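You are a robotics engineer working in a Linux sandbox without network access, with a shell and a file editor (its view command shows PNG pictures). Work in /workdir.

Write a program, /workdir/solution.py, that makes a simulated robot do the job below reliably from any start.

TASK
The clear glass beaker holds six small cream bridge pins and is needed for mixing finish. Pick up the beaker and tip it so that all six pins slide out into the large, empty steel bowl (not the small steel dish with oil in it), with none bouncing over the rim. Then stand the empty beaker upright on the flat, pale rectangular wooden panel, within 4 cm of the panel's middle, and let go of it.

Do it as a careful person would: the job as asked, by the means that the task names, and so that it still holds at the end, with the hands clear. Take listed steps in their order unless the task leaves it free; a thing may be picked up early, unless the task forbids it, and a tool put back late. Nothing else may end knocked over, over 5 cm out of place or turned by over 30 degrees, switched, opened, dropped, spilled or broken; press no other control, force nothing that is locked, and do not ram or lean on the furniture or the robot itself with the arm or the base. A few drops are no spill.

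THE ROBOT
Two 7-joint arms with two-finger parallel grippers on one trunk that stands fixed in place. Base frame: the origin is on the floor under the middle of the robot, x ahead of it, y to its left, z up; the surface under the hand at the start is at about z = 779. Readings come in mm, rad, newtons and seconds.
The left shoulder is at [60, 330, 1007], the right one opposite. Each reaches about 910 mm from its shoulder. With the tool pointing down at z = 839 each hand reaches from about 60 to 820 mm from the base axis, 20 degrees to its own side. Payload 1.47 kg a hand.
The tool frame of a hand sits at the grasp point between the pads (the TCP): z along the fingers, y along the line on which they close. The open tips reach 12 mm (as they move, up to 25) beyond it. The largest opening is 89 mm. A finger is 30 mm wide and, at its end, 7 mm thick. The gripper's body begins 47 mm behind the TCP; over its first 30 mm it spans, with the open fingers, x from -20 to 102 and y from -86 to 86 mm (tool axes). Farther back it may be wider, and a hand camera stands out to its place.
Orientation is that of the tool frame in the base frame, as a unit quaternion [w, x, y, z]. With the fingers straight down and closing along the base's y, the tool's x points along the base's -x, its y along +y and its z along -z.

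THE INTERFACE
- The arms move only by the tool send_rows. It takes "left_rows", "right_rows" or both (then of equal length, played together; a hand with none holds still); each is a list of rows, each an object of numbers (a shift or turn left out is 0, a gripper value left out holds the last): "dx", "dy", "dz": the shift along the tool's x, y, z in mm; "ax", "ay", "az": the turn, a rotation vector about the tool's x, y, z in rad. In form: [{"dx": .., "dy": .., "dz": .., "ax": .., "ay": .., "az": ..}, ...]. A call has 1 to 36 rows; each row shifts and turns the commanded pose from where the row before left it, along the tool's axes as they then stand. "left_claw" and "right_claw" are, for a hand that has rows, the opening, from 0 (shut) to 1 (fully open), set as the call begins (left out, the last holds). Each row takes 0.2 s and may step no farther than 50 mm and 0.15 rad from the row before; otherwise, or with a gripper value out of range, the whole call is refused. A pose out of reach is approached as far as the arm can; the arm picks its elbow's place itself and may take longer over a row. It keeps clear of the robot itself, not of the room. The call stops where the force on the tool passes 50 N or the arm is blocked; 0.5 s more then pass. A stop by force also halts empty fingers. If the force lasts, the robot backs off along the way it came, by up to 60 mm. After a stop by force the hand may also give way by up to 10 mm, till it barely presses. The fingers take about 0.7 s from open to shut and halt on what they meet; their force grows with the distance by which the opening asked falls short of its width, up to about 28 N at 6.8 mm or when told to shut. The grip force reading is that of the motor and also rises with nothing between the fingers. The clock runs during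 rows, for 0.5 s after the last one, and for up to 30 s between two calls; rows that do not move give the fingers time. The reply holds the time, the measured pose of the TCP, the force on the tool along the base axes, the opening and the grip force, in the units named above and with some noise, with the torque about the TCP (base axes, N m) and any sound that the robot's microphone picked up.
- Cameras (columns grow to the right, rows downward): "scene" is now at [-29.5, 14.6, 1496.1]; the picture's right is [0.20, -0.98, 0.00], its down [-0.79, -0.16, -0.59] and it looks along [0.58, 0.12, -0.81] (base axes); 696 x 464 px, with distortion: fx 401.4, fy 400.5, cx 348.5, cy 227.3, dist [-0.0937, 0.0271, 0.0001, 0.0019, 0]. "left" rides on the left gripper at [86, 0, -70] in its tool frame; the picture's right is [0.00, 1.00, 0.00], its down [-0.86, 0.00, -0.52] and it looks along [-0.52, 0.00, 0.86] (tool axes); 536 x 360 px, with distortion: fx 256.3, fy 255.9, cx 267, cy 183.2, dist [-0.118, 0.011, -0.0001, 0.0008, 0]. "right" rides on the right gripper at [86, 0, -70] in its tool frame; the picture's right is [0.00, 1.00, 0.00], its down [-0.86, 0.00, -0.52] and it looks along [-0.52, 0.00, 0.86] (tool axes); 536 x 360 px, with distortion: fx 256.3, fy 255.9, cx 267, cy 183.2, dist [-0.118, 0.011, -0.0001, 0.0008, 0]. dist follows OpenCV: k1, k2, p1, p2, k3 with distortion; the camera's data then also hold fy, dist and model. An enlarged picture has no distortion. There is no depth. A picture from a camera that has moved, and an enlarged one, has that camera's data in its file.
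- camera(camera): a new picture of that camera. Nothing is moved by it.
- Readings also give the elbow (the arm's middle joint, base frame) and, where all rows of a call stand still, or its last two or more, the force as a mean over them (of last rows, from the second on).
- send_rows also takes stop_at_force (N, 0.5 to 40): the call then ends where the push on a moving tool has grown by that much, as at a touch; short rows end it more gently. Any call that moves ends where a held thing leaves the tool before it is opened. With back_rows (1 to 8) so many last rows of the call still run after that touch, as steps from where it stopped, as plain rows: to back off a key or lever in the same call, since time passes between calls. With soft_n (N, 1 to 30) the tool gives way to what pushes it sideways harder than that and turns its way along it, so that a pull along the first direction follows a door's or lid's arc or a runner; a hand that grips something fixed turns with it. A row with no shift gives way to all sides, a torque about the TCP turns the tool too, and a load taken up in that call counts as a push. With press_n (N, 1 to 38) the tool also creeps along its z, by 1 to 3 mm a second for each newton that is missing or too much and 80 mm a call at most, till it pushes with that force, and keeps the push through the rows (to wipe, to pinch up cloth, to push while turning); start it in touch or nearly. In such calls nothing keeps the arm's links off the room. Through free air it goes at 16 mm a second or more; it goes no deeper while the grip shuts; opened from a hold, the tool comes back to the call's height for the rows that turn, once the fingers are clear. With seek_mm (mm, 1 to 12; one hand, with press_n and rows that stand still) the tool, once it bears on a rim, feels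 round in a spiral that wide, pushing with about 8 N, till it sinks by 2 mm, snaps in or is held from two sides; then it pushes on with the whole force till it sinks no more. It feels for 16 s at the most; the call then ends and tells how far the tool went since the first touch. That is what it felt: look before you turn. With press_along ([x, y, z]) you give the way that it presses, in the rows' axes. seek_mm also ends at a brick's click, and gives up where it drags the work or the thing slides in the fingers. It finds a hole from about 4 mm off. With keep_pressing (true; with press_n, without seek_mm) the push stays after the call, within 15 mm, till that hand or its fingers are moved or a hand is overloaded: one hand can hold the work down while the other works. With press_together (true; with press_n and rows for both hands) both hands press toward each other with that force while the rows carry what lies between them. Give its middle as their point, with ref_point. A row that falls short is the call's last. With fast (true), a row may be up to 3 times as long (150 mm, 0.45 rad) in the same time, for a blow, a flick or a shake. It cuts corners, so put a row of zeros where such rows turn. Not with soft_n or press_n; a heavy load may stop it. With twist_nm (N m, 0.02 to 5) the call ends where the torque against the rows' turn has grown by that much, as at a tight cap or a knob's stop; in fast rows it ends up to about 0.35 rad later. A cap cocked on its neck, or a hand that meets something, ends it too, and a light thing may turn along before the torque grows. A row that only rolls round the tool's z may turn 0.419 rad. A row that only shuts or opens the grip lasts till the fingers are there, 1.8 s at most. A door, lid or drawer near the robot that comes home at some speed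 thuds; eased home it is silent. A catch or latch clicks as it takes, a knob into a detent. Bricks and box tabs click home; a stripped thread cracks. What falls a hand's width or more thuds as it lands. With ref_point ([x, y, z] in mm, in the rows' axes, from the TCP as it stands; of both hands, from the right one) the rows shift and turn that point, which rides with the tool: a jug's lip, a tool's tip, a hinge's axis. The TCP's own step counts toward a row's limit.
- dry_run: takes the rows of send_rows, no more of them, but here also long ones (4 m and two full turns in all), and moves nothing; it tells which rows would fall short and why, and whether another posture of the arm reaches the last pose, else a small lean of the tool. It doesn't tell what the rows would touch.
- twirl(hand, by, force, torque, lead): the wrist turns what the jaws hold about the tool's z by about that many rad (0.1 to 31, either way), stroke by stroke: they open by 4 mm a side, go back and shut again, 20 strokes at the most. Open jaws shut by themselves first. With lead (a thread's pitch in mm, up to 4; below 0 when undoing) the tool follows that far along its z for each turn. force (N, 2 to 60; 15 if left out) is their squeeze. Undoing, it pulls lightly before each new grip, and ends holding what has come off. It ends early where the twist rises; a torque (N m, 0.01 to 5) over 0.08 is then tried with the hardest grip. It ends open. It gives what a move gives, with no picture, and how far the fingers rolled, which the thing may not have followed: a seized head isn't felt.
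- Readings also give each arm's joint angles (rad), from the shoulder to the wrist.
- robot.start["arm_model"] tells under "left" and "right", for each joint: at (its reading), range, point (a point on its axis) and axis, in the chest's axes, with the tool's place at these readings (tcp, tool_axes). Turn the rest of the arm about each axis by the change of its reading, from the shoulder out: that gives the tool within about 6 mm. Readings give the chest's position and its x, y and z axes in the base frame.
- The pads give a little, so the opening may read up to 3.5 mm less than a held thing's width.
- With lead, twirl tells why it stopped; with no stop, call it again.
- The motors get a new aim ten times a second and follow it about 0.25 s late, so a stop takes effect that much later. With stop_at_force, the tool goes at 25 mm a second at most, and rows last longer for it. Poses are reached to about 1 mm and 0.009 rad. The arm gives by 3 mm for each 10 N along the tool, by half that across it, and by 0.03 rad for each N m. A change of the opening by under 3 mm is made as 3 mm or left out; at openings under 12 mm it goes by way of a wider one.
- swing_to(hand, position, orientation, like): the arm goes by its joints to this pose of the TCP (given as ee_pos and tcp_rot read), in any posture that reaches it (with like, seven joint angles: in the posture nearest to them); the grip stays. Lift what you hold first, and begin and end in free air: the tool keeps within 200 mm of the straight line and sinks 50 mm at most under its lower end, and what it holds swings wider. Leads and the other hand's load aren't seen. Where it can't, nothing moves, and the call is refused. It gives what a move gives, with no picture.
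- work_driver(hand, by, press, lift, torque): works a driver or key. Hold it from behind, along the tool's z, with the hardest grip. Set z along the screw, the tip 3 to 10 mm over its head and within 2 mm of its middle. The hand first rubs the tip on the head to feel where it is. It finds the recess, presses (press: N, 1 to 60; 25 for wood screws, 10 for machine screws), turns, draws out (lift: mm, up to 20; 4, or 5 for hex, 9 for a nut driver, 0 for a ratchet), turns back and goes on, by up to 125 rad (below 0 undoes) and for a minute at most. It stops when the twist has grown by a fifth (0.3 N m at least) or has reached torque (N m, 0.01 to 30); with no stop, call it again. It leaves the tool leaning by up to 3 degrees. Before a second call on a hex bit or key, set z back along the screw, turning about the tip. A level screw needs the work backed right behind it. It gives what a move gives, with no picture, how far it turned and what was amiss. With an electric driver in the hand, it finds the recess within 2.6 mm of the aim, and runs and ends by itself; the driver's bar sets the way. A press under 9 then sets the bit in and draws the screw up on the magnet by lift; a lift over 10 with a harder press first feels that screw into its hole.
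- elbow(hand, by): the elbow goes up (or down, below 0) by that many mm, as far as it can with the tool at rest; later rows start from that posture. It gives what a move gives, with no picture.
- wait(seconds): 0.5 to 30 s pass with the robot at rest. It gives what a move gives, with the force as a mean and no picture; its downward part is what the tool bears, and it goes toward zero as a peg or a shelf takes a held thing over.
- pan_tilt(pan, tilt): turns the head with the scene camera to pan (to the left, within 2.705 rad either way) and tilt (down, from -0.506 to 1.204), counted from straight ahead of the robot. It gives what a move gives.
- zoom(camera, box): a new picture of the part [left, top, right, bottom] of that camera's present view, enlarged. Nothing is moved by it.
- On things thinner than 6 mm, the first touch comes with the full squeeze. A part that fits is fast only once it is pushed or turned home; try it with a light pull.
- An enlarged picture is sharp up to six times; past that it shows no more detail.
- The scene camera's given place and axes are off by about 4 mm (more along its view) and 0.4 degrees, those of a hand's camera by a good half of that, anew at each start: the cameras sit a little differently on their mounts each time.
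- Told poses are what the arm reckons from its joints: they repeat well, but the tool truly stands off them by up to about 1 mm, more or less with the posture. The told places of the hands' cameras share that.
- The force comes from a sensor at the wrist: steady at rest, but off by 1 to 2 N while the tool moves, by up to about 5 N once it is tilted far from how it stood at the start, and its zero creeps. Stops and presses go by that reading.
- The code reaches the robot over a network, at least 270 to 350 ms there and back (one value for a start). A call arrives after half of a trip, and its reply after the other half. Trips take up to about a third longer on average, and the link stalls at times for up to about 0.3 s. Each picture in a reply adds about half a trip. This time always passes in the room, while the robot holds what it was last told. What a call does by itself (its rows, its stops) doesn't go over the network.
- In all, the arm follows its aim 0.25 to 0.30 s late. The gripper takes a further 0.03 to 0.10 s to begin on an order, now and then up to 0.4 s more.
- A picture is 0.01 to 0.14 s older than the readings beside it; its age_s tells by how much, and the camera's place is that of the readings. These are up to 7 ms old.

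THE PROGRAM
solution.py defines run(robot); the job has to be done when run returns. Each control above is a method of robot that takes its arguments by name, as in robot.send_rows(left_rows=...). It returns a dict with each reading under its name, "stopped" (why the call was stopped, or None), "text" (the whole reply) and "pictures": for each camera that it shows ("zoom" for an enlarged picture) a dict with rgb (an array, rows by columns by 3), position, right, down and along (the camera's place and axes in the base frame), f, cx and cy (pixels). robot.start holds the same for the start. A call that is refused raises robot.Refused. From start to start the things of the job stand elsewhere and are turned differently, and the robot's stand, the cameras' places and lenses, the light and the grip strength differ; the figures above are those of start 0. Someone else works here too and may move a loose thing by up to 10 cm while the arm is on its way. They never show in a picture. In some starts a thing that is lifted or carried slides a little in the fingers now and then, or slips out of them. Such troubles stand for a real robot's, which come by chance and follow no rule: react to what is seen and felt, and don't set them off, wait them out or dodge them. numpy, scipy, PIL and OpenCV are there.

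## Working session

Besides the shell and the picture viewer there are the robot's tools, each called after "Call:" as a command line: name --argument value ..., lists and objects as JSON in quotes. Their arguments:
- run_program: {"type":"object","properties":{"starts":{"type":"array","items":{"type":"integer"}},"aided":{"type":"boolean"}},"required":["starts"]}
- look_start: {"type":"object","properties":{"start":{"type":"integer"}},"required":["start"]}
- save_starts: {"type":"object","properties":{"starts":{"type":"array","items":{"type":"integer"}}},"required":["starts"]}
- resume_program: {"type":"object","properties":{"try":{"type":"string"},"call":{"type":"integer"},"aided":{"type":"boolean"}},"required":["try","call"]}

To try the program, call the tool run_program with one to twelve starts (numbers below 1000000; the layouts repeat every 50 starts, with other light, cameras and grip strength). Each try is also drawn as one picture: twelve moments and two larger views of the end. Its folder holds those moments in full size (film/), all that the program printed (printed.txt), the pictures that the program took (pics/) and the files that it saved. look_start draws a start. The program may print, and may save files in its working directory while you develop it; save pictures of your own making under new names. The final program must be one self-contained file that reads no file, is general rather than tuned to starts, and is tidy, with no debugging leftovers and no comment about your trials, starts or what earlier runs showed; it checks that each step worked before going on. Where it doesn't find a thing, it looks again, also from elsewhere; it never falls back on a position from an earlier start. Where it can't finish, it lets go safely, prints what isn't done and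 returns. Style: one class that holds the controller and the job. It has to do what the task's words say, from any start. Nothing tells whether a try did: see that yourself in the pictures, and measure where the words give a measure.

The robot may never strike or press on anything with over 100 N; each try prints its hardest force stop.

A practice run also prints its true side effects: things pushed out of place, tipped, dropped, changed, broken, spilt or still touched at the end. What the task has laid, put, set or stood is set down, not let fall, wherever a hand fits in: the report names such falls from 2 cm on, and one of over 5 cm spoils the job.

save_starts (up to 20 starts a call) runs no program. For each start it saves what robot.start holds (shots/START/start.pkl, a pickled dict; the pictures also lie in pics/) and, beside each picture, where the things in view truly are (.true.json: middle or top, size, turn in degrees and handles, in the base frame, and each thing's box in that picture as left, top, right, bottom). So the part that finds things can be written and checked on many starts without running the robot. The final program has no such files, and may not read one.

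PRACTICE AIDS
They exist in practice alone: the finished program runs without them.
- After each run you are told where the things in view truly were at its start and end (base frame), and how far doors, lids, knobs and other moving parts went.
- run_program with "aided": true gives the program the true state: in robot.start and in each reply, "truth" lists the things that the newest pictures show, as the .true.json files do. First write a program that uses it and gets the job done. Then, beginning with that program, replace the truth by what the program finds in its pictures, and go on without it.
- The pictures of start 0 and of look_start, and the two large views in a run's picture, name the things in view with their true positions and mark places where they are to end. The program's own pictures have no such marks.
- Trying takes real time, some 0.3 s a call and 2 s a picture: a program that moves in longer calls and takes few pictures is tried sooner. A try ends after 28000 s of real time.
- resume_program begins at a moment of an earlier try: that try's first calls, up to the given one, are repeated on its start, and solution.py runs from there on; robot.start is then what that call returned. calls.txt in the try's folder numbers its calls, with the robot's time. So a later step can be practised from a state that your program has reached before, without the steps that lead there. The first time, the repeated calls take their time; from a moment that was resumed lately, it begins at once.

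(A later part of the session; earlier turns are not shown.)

Call:
run_program --starts '[3003,3011,3014,3020,3022,3029,3031,3036,3038,3042,3046,3048]' --aided false

```text
start 3003: the program ran to its end; ended at 124 s after 60 calls; force stops 0; side effects: none; picture: runs/023_start3003/film.png
truly, at the start (base frame, mm): mixing beaker middle [445.0, -28.0, 827.0], turned -90.0 degrees; steel parts dish middle [576.0, -269.0, 800.0], turned 71.0 degrees; spruce panel middle [428.0, 307.0, 785.0], turned -76.0 degrees; spare rosewood fretboard middle [585.0, 60.0, 783.0], turned -90.0 degrees
truly, at the end (base frame, mm): mixing beaker middle [427.0, 312.0, 839.0], turned -88.0 degrees; steel parts dish middle [576.0, -269.0, 800.0], turned 71.0 degrees; spruce panel middle [428.0, 307.0, 785.0], turned -76.0 degrees; spare rosewood fretboard middle [585.0, 60.0, 783.0], turned -90.0 degrees; polishing cloth middle [703.0, 378.0, 782.0], its own corners [[610.0, 475.0, 784.0], [604.0, 290.0, 782.0], [790.0, 284.0, 783.0], [795.0, 468.0, 782.0]], 100% lying open; bone saddle blank middle [623.0, -60.0, 781.0], turned -90.0 degrees; bone saddle blank middle [636.0, -63.0, 781.0], turned -90.0 degrees; black jack wire middle [601.0, 559.0, 802.0]; output jack middle [620.0, 550.0, 801.0], turned -80.0 degrees; white jack wire middle [639.0, 541.0, 802.0]; bone saddle blank middle [650.0, -66.0, 781.0], turned -90.0 degrees; jack soldering jig middle [620.0, 550.0, 789.0], turned -80.0 degrees; felt waxing pad middle [810.0, 240.0, 805.0], turned -90.0 degrees
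truly, parts that move: bench scale tare button slides from 0 (shut) to 2 (open) mm: -0 at the start, -0 to -0 on the way, -0 at the end; vice jaw slides from 0 (shut) to 80 (open) mm: -0 at the start, -0 to -0 on the way, -0 at the end; vice screw bar turns from 0 (shut) to 200 (open) degrees: -0 at the start, -0 to -0 on the way, -0 at the end; top right small parts cabinet drawer slides from 0 (shut) to 125 (open) mm: 0 at the start, 0 to 0 on the way, 0 at the end; spare tuning machine key turns from 0 (shut) to 360 (open) degrees: 0 at the start, 0 to 0 on the way, 0 at the end
Done: the pins lie in the bowl and the beaker stands on the panel.

start 3011: the program ran to its end; ended at 122 s after 59 calls; force stops 0; side effects: none; picture: runs/023_start3011/film.png
truly, at the start (base frame, mm): mixing beaker middle [495.0, 22.0, 827.0], turned -90.0 degrees; steel parts dish middle [610.0, -258.0, 800.0], turned 0.0 degrees; spruce panel middle [396.0, 289.0, 785.0], turned -97.0 degrees
truly, at the end (base frame, mm): mixing beaker middle [393.0, 291.0, 839.0], turned -78.0 degrees; steel parts dish middle [610.0, -258.0, 800.0], turned 0.0 degrees; spruce panel middle [396.0, 289.0, 785.0], turned -97.0 degrees; spare rosewood fretboard middle [635.0, 110.0, 783.0], turned -90.0 degrees; bone saddle blank middle [673.0, -10.0, 781.0], turned -90.0 degrees; bone saddle blank middle [686.0, -13.0, 781.0], turned -90.0 degrees; bone saddle blank middle [700.0, -16.0, 781.0], turned -90.0 degrees
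truly, parts that move: bench scale tare button slides from 0 (shut) to 2 (open) mm: -0 at the start, -0 to -0 on the way, -0 at the end; vice jaw slides from 0 (shut) to 80 (open) mm: -0 at the start, -0 to -0 on the way, -0 at the end; vice screw bar turns from 0 (shut) to 200 (open) degrees: -0 at the start, -0 to -0 on the way, -0 at the end; second right small parts cabinet drawer slides from 0 (shut) to 125 (open) mm: 0 at the start, 0 to 0 on the way, 0 at the end; third right small parts cabinet drawer slides from 0 (shut) to 125 (open) mm: 0 at the start, 0 to 0 on the way, 0 at the end
Done: the pins lie in the bowl and the beaker stands on the panel.

start 3014: the program ran to its end; ended at 123 s after 59 calls; force stops 0; side effects: none; picture: runs/023_start3014/film.png
truly, at the start (base frame, mm): mixing beaker middle [545.0, -28.0, 827.0], turned -90.0 degrees; steel parts dish middle [732.0, -255.0, 800.0], turned -96.0 degrees; spruce panel middle [534.0, 171.0, 785.0], turned -106.0 degrees
truly, at the end (base frame, mm): mixing beaker middle [533.0, 176.0, 839.0], turned -107.0 degrees; steel parts dish middle [732.0, -255.0, 800.0], turned -96.0 degrees; spruce panel middle [534.0, 171.0, 785.0], turned -106.0 degrees; spare rosewood fretboard middle [685.0, 60.0, 783.0], turned -90.0 degrees; bone saddle blank middle [723.0, -60.0, 781.0], turned -90.0 degrees; bone saddle blank middle [736.0, -63.0, 781.0], turned -90.0 degrees; bone saddle blank middle [750.0, -66.0, 781.0], turned -90.0 degrees; oil dish middle [815.0, -50.0, 791.0], turned -90.0 degrees; bench scale tare button middle [894.0, 30.0, 798.0], slid to -0.0 (shut 0.0, open 2.0)
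truly, parts that move: bench scale tare button slides from 0 (shut) to 2 (open) mm: -0 at the start, -0 to -0 on the way, -0 at the end; vice jaw slides from 0 (shut) to 80 (open) mm: -0 at the start, -0 to -0 on the way, -0 at the end; vice screw bar turns from 0 (shut) to 200 (open) degrees: -0 at the start, -0 to -0 on the way, -0 at the end; top third small parts cabinet drawer slides from 0 (shut) to 125 (open) mm: 0 at the start, 0 to 0 on the way, 0 at the end; second third small parts cabinet drawer slides from 0 (shut) to 125 (open) mm: 0 at the start, 0 to 0 on the way, 0 at the end; top right small parts cabinet drawer slides from 0 (shut) to 125 (open) mm: 0 at the start, 0 to 0 on the way, 0 at the end; second right small parts cabinet drawer slides from 0 (shut) to 125 (open) mm: 0 at the start, 0 to 0 on the way, 0 at the end
Done: the pins lie in the bowl and the beaker stands on the panel.

start 3020: the program ran to its end; ended at 119 s after 59 calls; force stops 0; side effects: none; picture: runs/023_start3020/film.png
truly, at the start (base frame, mm): mixing beaker middle [545.0, 22.0, 827.0], turned -90.0 degrees; steel parts dish middle [759.0, -294.0, 800.0], turned 158.0 degrees; spruce panel middle [480.0, 220.0, 785.0], turned 156.0 degrees
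truly, at the end (base frame, mm): mixing beaker middle [476.0, 214.0, 839.0], turned -93.0 degrees; steel parts dish middle [759.0, -294.0, 800.0], turned 158.0 degrees; spruce panel middle [480.0, 220.0, 785.0], turned 156.0 degrees; spare rosewood fretboard middle [685.0, 110.0, 783.0], turned -90.0 degrees; bone saddle blank middle [723.0, -10.0, 781.0], turned -90.0 degrees; bone saddle blank middle [736.0, -13.0, 781.0], turned -90.0 degrees; bone saddle blank middle [750.0, -16.0, 781.0], turned -90.0 degrees; oil dish middle [815.0, 0.0, 791.0], turned -90.0 degrees
truly, parts that move: bench scale tare button slides from 0 (shut) to 2 (open) mm: -0 at the start, -0 to -0 on the way, -0 at the end; vice jaw slides from 0 (shut) to 80 (open) mm: -0 at the start, -0 to -0 on the way, -0 at the end; vice screw bar turns from 0 (shut) to 200 (open) degrees: -0 at the start, -0 to -0 on the way, -0 at the end; top right small parts cabinet drawer slides from 0 (shut) to 125 (open) mm: 0 at the start, 0 to 0 on the way, 0 at the end; second right small parts cabinet drawer slides from 0 (shut) to 125 (open) mm: 0 at the start, 0 to 0 on the way, 0 at the end; third right small parts cabinet drawer slides from 0 (shut) to 125 (open) mm: 0 at the start, 0 to 0 on the way, 0 at the end
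Done: the pins lie in the bowl and the beaker stands on the panel.

start 3022: the program ran to its end; ended at 121 s after 59 calls; force stops 0; side effects: none; picture: runs/023_start3022/film.png
truly, at the start (base frame, mm): mixing beaker middle [401.0, -370.0, 827.0], turned -135.0 degrees; steel parts dish middle [364.0, -745.0, 800.0], turned 166.0 degrees; bridge pin middle [409.0, -370.0, 786.0], turned -132.0 degrees; bridge pin middle [404.0, -355.0, 786.0], turned -117.0 degrees; spruce panel middle [518.0, -236.0, 785.0], turned 85.0 degrees; saddle screw bag middle [675.0, -708.0, 1024.0], turned -135.0 degrees; cover screw bag middle [606.0, -777.0, 1022.0], turned -135.0 degrees; top left small parts cabinet drawer middle [697.0, -731.0, 1027.0], slid to 0.0 (shut 0.0, open 125.0); top second small parts cabinet drawer middle [628.0, -800.0, 1027.0], slid to 0.0 (shut 0.0, open 125.0); pot nut bag middle [674.0, -708.0, 950.0], turned -135.0 degrees; bone saddle blank middle [504.0, -518.0, 781.0], turned -135.0 degrees; bone saddle blank middle [512.0, -530.0, 781.0], turned -135.0 degrees; rod nut bag middle [537.0, -845.0, 1021.0], turned -135.0 degrees; bone saddle blank middle [519.0, -542.0, 781.0], turned -135.0 degrees; lock washer bag middle [605.0, -776.0, 952.0], turned -135.0 degrees; spare rosewood fretboard middle [562.0, -406.0, 783.0], turned -135.0 degrees
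truly, at the end (base frame, mm): mixing beaker middle [513.0, -225.0, 839.0], turned -136.0 degrees; steel parts dish middle [364.0, -745.0, 800.0], turned 166.0 degrees; spruce panel middle [518.0, -236.0, 785.0], turned 85.0 degrees; spare rosewood fretboard middle [562.0, -406.0, 783.0], turned -135.0 degrees; bone saddle blank middle [504.0, -518.0, 781.0], turned -135.0 degrees; bone saddle blank middle [512.0, -530.0, 781.0], turned -135.0 degrees; bone saddle blank middle [519.0, -542.0, 781.0], turned -135.0 degrees; oil dish middle [576.0, -576.0, 791.0], turned -135.0 degrees; bench scale tare button middle [689.0, -575.0, 798.0], slid to -0.0 (shut 0.0, open 2.0); felt oiling pad middle [637.0, -622.0, 805.0], turned -135.0 degrees; felt waxing pad middle [849.0, -438.0, 805.0], turned -135.0 degrees; polishing cloth middle [870.0, -265.0, 782.0], its own corners [[873.0, -131.0, 784.0], [739.0, -257.0, 782.0], [865.0, -393.0, 783.0], [1000.0, -267.0, 782.0]], 100% lying open
truly, parts that move: top left small parts cabinet drawer slides from 0 (shut) to 125 (open) mm: 0 at the start, 0 to 0 on the way, 0 at the end; top second small parts cabinet drawer slides from 0 (shut) to 125 (open) mm: 0 at the start, 0 to 0 on the way, 0 at the end; bench scale tare button slides from 0 (shut) to 2 (open) mm: -0 at the start, -0 to -0 on the way, -0 at the end; bottom left small parts cabinet drawer slides from 0 (shut) to 125 (open) mm: 0 at the start, 0 to 0 on the way, 0 at the end; second third small parts cabinet drawer slides from 0 (shut) to 125 (open) mm: 0 at the start, 0 to 0 on the way, 0 at the end; second right small parts cabinet drawer slides from 0 (shut) to 125 (open) mm: 0 at the start, 0 to 0 on the way, 0 at the end; top third small parts cabinet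 drawer slides from 0 (shut) to 125 (open) mm: 0 at the start, 0 to 0 on the way, 0 at the end; top right small parts cabinet drawer slides from 0 (shut) to 125 (open) mm: 0 at the start, 0 to 0 on the way, 0 at the end
Done: the pins lie in the bowl and the beaker stands on the panel.

start 3029: the program ran to its end; ended at 116 s after 57 calls; force stops 0; side effects: none; picture: runs/023_start3029/film.png
truly, at the start (base frame, mm): mixing beaker middle [545.0, 72.0, 827.0], turned -90.0 degrees; steel parts dish middle [769.0, -234.0, 800.0], turned -109.0 degrees; spruce panel middle [511.0, 236.0, 785.0], turned -103.0 degrees
truly, at the end (base frame, mm): mixing beaker middle [512.0, 234.0, 839.0], turned -74.0 degrees; steel parts dish middle [769.0, -234.0, 800.0], turned -109.0 degrees; spruce panel middle [511.0, 236.0, 785.0], turned -103.0 degrees; spare rosewood fretboard middle [685.0, 160.0, 783.0], turned -90.0 degrees; bone saddle blank middle [723.0, 40.0, 781.0], turned -90.0 degrees; bone saddle blank middle [737.0, 37.0, 781.0], turned -90.0 degrees; bone saddle blank middle [750.0, 34.0, 781.0], turned -90.0 degrees; oil dish middle [815.0, 50.0, 791.0], turned -90.0 degrees; felt oiling pad middle [890.0, 60.0, 805.0], turned -90.0 degrees
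truly, parts that move: bench scale tare button slides from 0 (shut) to 2 (open) mm: -0 at the start, -0 to -0 on the way, -0 at the end; vice jaw slides from 0 (shut) to 80 (open) mm: -0 at the start, -0 to -0 on the way, -0 at the end; vice screw bar turns from 0 (shut) to 200 (open) degrees: -0 at the start, -0 to -0 on the way, -0 at the end; second right small parts cabinet drawer slides from 0 (shut) to 125 (open) mm: 0 at the start, 0 to 0 on the way, 0 at the end; top right small parts cabinet drawer slides from 0 (shut) to 125 (open) mm: 0 at the start, 0 to 0 on the way, 0 at the end; third right small parts cabinet drawer slides from 0 (shut) to 125 (open) mm: 0 at the start, 0 to 0 on the way, 0 at the end
Done: the pins lie in the bowl and the beaker stands on the panel.

start 3031: the program ran to its end; ended at 195 s after 90 calls; force stops 0; side effects: none; picture: runs/023_start3031/film.png
truly, at the start (base frame, mm): mixing beaker middle [495.0, 72.0, 827.0], turned -90.0 degrees; steel parts dish middle [801.0, -233.0, 800.0], turned -179.0 degrees; spruce panel middle [497.0, 231.0, 785.0], turned -93.0 degrees; spare rosewood fretboard middle [635.0, 160.0, 783.0], turned -90.0 degrees
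truly, at the end (base frame, mm): mixing beaker middle [498.0, 234.0, 839.0], turned -113.0 degrees; steel parts dish middle [801.0, -233.0, 800.0], turned -179.0 degrees; spruce panel middle [497.0, 231.0, 785.0], turned -93.0 degrees; spare rosewood fretboard middle [635.0, 160.0, 783.0], turned -90.0 degrees; bone saddle blank middle [673.0, 40.0, 781.0], turned -90.0 degrees; bone saddle blank middle [687.0, 37.0, 781.0], turned -90.0 degrees; bone saddle blank middle [700.0, 34.0, 781.0], turned -90.0 degrees; oil dish middle [765.0, 50.0, 791.0], turned -90.0 degrees; bench scale tare button middle [844.0, 130.0, 798.0], slid to -0.0 (shut 0.0, open 2.0); felt oiling pad middle [840.0, 60.0, 805.0], turned -90.0 degrees
truly, parts that move: bench scale tare button slides from 0 (shut) to 2 (open) mm: -0 at the start, -0 to -0 on the way, -0 at the end; vice jaw slides from 0 (shut) to 80 (open) mm: -0 at the start, -0 to -0 on the way, -0 at the end; top right small parts cabinet drawer slides from 0 (shut) to 125 (open) mm: 0 at the start, 0 to 0 on the way, 0 at the end; second right small parts cabinet drawer slides from 0 (shut) to 125 (open) mm: 0 at the start, 0 to 0 on the way, 0 at the end; third right small parts cabinet drawer slides from 0 (shut) to 125 (open) mm: 0 at the start, 0 to 0 on the way, 0 at the end
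Not done: 5 of the 6 pins were seen in the bowl.

start 3036: the program ran to its end; ended at 166 s after 86 calls; force stops 0; side effects: none; picture: runs/023_start3036/film.png
truly, at the start (base frame, mm): mixing beaker middle [401.0, -370.0, 827.0], turned -135.0 degrees; steel parts dish middle [427.0, -764.0, 800.0], turned -53.0 degrees; bridge pin middle [409.0, -370.0, 786.0], turned -132.0 degrees; spruce panel middle [616.0, -112.0, 785.0], turned 108.0 degrees
truly, at the end (base frame, mm): mixing beaker middle [621.0, -109.0, 839.0], turned -114.0 degrees; steel parts dish middle [427.0, -764.0, 800.0], turned -53.0 degrees; spruce panel middle [616.0, -112.0, 785.0], turned 108.0 degrees; spare rosewood fretboard middle [562.0, -406.0, 783.0], turned -135.0 degrees; polishing cloth middle [870.0, -265.0, 782.0], its own corners [[873.0, -131.0, 784.0], [739.0, -257.0, 782.0], [865.0, -393.0, 783.0], [1000.0, -267.0, 782.0]], 100% lying open; output jack middle [933.0, -85.0, 801.0], turned -125.0 degrees; black jack wire middle [926.0, -65.0, 802.0]; white jack wire middle [941.0, -104.0, 802.0]; felt waxing pad middle [849.0, -438.0, 805.0], turned -135.0 degrees; jack soldering jig middle [933.0, -85.0, 789.0], turned -125.0 degrees; bone saddle blank middle [504.0, -518.0, 781.0], turned -135.0 degrees; bone saddle blank middle [512.0, -530.0, 781.0], turned -135.0 degrees; bone saddle blank middle [519.0, -542.0, 781.0], turned -135.0 degrees
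truly, parts that move: bench scale tare button slides from 0 (shut) to 2 (open) mm: -0 at the start, -0 to -0 on the way, -0 at the end; third left small parts cabinet drawer slides from 0 (shut) to 125 (open) mm: 0 at the start, 0 to 0 on the way, 0 at the end; bottom left small parts cabinet drawer slides from 0 (shut) to 125 (open) mm: 0 at the start, 0 to 0 on the way, 0 at the end; second third small parts cabinet drawer slides from 0 (shut) to 125 (open) mm: 0 at the start, 0 to 0 on the way, 0 at the end; top third small parts cabinet drawer slides from 0 (shut) to 125 (open) mm: 0 at the start, 0 to 0 on the way, 0 at the end; top right small parts cabinet drawer slides from 0 (shut) to 125 (open) mm: 0 at the start, 0 to 0 on the way, 0 at the end; vice jaw slides from 0 (shut) to 80 (open) mm: -0 at the start, -0 to -0 on the way, -0 at the end; second right small parts cabinet drawer slides from 0 (shut) to 125 (open) mm: 0 at the start, 0 to 0 on the way, 0 at the end
Setback: the beaker has slid in the fingers.
Done: the pins lie in the bowl and the beaker stands on the panel.

start 3038: the program ran to its end; ended at 121 s after 59 calls; force stops 0; side effects: none; picture: runs/023_start3038/film.png
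truly, at the start (base frame, mm): mixing beaker middle [395.0, -78.0, 827.0], turned -90.0 degrees; steel parts dish middle [691.0, -300.0, 800.0], turned -177.0 degrees; bridge pin middle [407.0, -93.0, 786.0], turned -90.0 degrees; bridge pin middle [395.0, -97.0, 792.0], turned -90.0 degrees; spruce panel middle [308.0, 181.0, 785.0], turned -63.0 degrees
truly, at the end (base frame, mm): mixing beaker middle [308.0, 179.0, 839.0], turned -91.0 degrees; steel parts dish middle [691.0, -300.0, 800.0], turned -177.0 degrees; bridge pin middle [661.0, -264.0, 796.0], turned -67.0 degrees; bridge pin middle [657.0, -284.0, 796.0], turned 134.0 degrees; spruce panel middle [308.0, 181.0, 785.0], turned -63.0 degrees; spare rosewood fretboard middle [535.0, 10.0, 783.0], turned -90.0 degrees; bone saddle blank middle [573.0, -110.0, 781.0], turned -90.0 degrees; bone saddle blank middle [587.0, -113.0, 781.0], turned -90.0 degrees; bone saddle blank middle [600.0, -116.0, 781.0], turned -90.0 degrees; polishing cloth middle [653.0, 328.0, 782.0], its own corners [[560.0, 425.0, 784.0], [554.0, 241.0, 782.0], [740.0, 234.0, 783.0], [745.0, 418.0, 782.0]], 100% lying open; oil dish middle [665.0, -100.0, 791.0], turned -90.0 degrees
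truly, parts that move: bench scale tare button slides from 0 (shut) to 2 (open) mm: -0 at the start, -0 to -0 on the way, -0 at the end; top right small parts cabinet drawer slides from 0 (shut) to 125 (open) mm: 0 at the start, 0 to 0 on the way, 0 at the end; second right small parts cabinet drawer slides from 0 (shut) to 125 (open) mm: 0 at the start, 0 to 0 on the way, 0 at the end; top third small parts cabinet drawer slides from 0 (shut) to 125 (open) mm: 0 at the start, 0 to 0 on the way, 0 at the end; third third small parts cabinet drawer slides from 0 (shut) to 125 (open) mm: 0 at the start, 0 to 0 on the way, 0 at the end
Done: the pins lie in the bowl and the beaker stands on the panel.

start 3042: the program ran to its end; ended at 117 s after 60 calls; force stops 0; side effects: none; picture: runs/023_start3042/film.png
truly, at the start (base frame, mm): mixing beaker middle [545.0, 22.0, 827.0], turned -90.0 degrees; steel parts dish middle [752.0, -241.0, 800.0], turned -177.0 degrees; spruce panel middle [530.0, 308.0, 785.0], turned 116.0 degrees
truly, at the end (base frame, mm): mixing beaker middle [529.0, 300.0, 839.0], turned -83.0 degrees; steel parts dish middle [752.0, -241.0, 800.0], turned -177.0 degrees; spruce panel middle [530.0, 308.0, 785.0], turned 116.0 degrees; spare rosewood fretboard middle [685.0, 110.0, 783.0], turned -90.0 degrees; bone saddle blank middle [723.0, -10.0, 781.0], turned -90.0 degrees; bone saddle blank middle [736.0, -13.0, 781.0], turned -90.0 degrees; bone saddle blank middle [750.0, -16.0, 781.0], turned -90.0 degrees; polishing cloth middle [803.0, 428.0, 782.0], its own corners [[710.0, 525.0, 784.0], [704.0, 340.0, 782.0], [890.0, 334.0, 783.0], [896.0, 518.0, 782.0]], 100% lying open; oil dish middle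 [815.0, 0.0, 791.0], turned -90.0 degrees
truly, parts that move: bench scale tare button slides from 0 (shut) to 2 (open) mm: -0 at the start, -0 to -0 on the way, -0 at the end; vice jaw slides from 0 (shut) to 80 (open) mm: -0 at the start, -0 to -0 on the way, -0 at the end; vice screw bar turns from 0 (shut) to 200 (open) degrees: -0 at the start, -0 to -0 on the way, -0 at the end; second right small parts cabinet drawer slides from 0 (shut) to 125 (open) mm: 0 at the start, 0 to 0 on the way, 0 at the end; top right small parts cabinet drawer slides from 0 (shut) to 125 (open) mm: 0 at the start, 0 to 0 on the way, 0 at the end; third right small parts cabinet drawer slides from 0 (shut) to 125 (open) mm: 0 at the start, 0 to 0 on the way, 0 at the end; third third small parts cabinet drawer slides from 0 (shut) to 125 (open) mm: 0 at the start, 0 to 0 on the way, 0 at the end; spare tuning machine key turns from 0 (shut) to 360 (open) degrees: 0 at the start, 0 to 0 on the way, 0 at the end
Done: the pins lie in the bowl and the beaker stands on the panel.

start 3046: the program ran to its end; ended at 126 s after 60 calls; force stops 0; side effects: none; picture: runs/023_start3046/film.png
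truly, at the start (base frame, mm): mixing beaker middle [445.0, 22.0, 827.0], turned -90.0 degrees; steel parts dish middle [659.0, -282.0, 800.0], turned 77.0 degrees; spruce panel middle [372.0, 301.0, 785.0], turned 125.0 degrees; spare rosewood fretboard middle [585.0, 110.0, 783.0], turned -90.0 degrees
truly, at the end (base frame, mm): mixing beaker middle [375.0, 303.0, 839.0], turned -108.0 degrees; steel parts dish middle [659.0, -282.0, 800.0], turned 77.0 degrees; spruce panel middle [372.0, 301.0, 785.0], turned 125.0 degrees; spare rosewood fretboard middle [585.0, 110.0, 783.0], turned -90.0 degrees; bone saddle blank middle [623.0, -10.0, 781.0], turned -90.0 degrees; bone saddle blank middle [636.0, -13.0, 781.0], turned -90.0 degrees; bone saddle blank middle [650.0, -16.0, 781.0], turned -90.0 degrees; polishing cloth middle [703.0, 428.0, 782.0], its own corners [[610.0, 525.0, 784.0], [604.0, 340.0, 782.0], [790.0, 334.0, 783.0], [796.0, 518.0, 782.0]], 100% lying open
truly, parts that move: top left small parts cabinet drawer slides from 0 (shut) to 125 (open) mm: 0 at the start, 0 to 0 on the way, 0 at the end; bottom left small parts cabinet drawer slides from 0 (shut) to 125 (open) mm: 0 at the start, 0 to 0 on the way, 0 at the end; third left small parts cabinet drawer slides from 0 (shut) to 125 (open) mm: 0 at the start, 0 to 0 on the way, 0 at the end; vice jaw slides from 0 (shut) to 80 (open) mm: -0 at the start, -0 to -0 on the way, -0 at the end; second right small parts cabinet drawer slides from 0 (shut) to 125 (open) mm: 0 at the start, 0 to 0 on the way, 0 at the end; vice screw bar turns from 0 (shut) to 200 (open) degrees: -0 at the start, -0 to -0 on the way, -0 at the end; third right small parts cabinet drawer slides from 0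 (shut) to 125 (open) mm: 0 at the start, 0 to 0 on the way, 0 at the end; bottom right small parts cabinet drawer slides from 0 (shut) to 125 (open) mm: 0 at the start, 0 to 0 on the way, 0 at the end
Done: the pins lie in the bowl and the beaker stands on the panel.

start 3048: the program ran to its end; ended at 128 s after 62 calls; force stops 0; side effects: none; picture: runs/023_start3048/film.png
truly, at the start (base frame, mm): mixing beaker middle [495.0, 72.0, 827.0], turned -90.0 degrees; steel parts dish middle [773.0, -215.0, 800.0], turned 50.0 degrees; spruce panel middle [417.0, 448.0, 785.0], turned -13.0 degrees
truly, at the end (base frame, mm): mixing beaker middle [422.0, 452.0, 839.0], turned -109.0 degrees; steel parts dish middle [773.0, -215.0, 800.0], turned 50.0 degrees; spruce panel middle [417.0, 448.0, 785.0], turned -13.0 degrees; spare rosewood fretboard middle [635.0, 160.0, 783.0], turned -90.0 degrees; polishing cloth middle [753.0, 478.0, 782.0], its own corners [[660.0, 575.0, 784.0], [654.0, 390.0, 782.0], [840.0, 384.0, 783.0], [846.0, 568.0, 782.0]], 100% lying open; black jack wire middle [651.0, 659.0, 802.0]; output jack middle [670.0, 650.0, 801.0], turned -80.0 degrees; white jack wire middle [689.0, 641.0, 802.0]; jack soldering jig middle [670.0, 650.0, 789.0], turned -80.0 degrees
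truly, parts that move: bench scale tare button slides from 0 (shut) to 2 (open) mm: -0 at the start, -0 to -0 on the way, -0 at the end; vice jaw slides from 0 (shut) to 80 (open) mm: -0 at the start, -0 to -0 on the way, -0 at the end; second right small parts cabinet drawer slides from 0 (shut) to 125 (open) mm: 0 at the start, 0 to 0 on the way, 0 at the end; vice screw bar turns from 0 (shut) to 200 (open) degrees: -0 at the start, -0 to -0 on the way, -0 at the end; third right small parts cabinet drawer slides from 0 (shut) to 125 (open) mm: 0 at the start, 0 to 0 on the way, 0 at the end; top right small parts cabinet drawer slides from 0 (shut) to 125 (open) mm: 0 at the start, 0 to 0 on the way, 0 at the end; bottom right small parts cabinet drawer slides from 0 (shut) to 125 (open) mm: 0 at the start, 0 to 0 on the way, 0 at the end; third third small parts cabinet drawer slides from 0 (shut) to 125 (open) mm: 0 at the start, 0 to 0 on the way, 0 at the end
Done: the pins lie in the bowl and the beaker stands on the panel.
```

```bash
cd /workdir && cmp job.py solution.py && echo same && cat verify.py && python3 verify.py 023 && ls runs | grep 023
```

```text
same
import sys,glob,json,numpy as np
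from PIL import Image,ImageDraw
T=[]
for r in sorted(glob.glob('runs/%s_start*'%sys.argv[1]),key=lambda r:int(r.split('start')[1])):
    Z=[f for f in sorted(glob.glob(r+'/pics/*_zoom.json')) if json.load(open(f))['position'][2]<1200 and json.load(open(f))['along'][2]<-0.85 and json.load(open(f))['position'][1]<-100]
    im=Image.open(Z[-1][:-5]+'.png').convert('RGB') if Z else Image.new('RGB',(10,10))
    w,h=im.size; s=min(w,h); im=im.crop(((w-s)//2,(h-s)//2,(w+s)//2,(h+s)//2)).resize((330,330),Image.LANCZOS)
    ImageDraw.Draw(im).text((4,4),r[5:]+' %d'%len(Z),fill=(255,255,0)); T.append(np.array(im))
n=5 if len(T)==10 else 4
while len(T)%n: T.append(T[0]*0)
Image.fromarray(np.vstack([np.hstack(T[i:i+n]) for i in range(0,len(T),n)])).save('pics/a.png')
023_start3003
023_start3011
023_start3014
023_start3020
023_start3022
023_start3029
023_start3031
023_start3036
023_start3038
023_start3042
023_start3046
023_start3048
```

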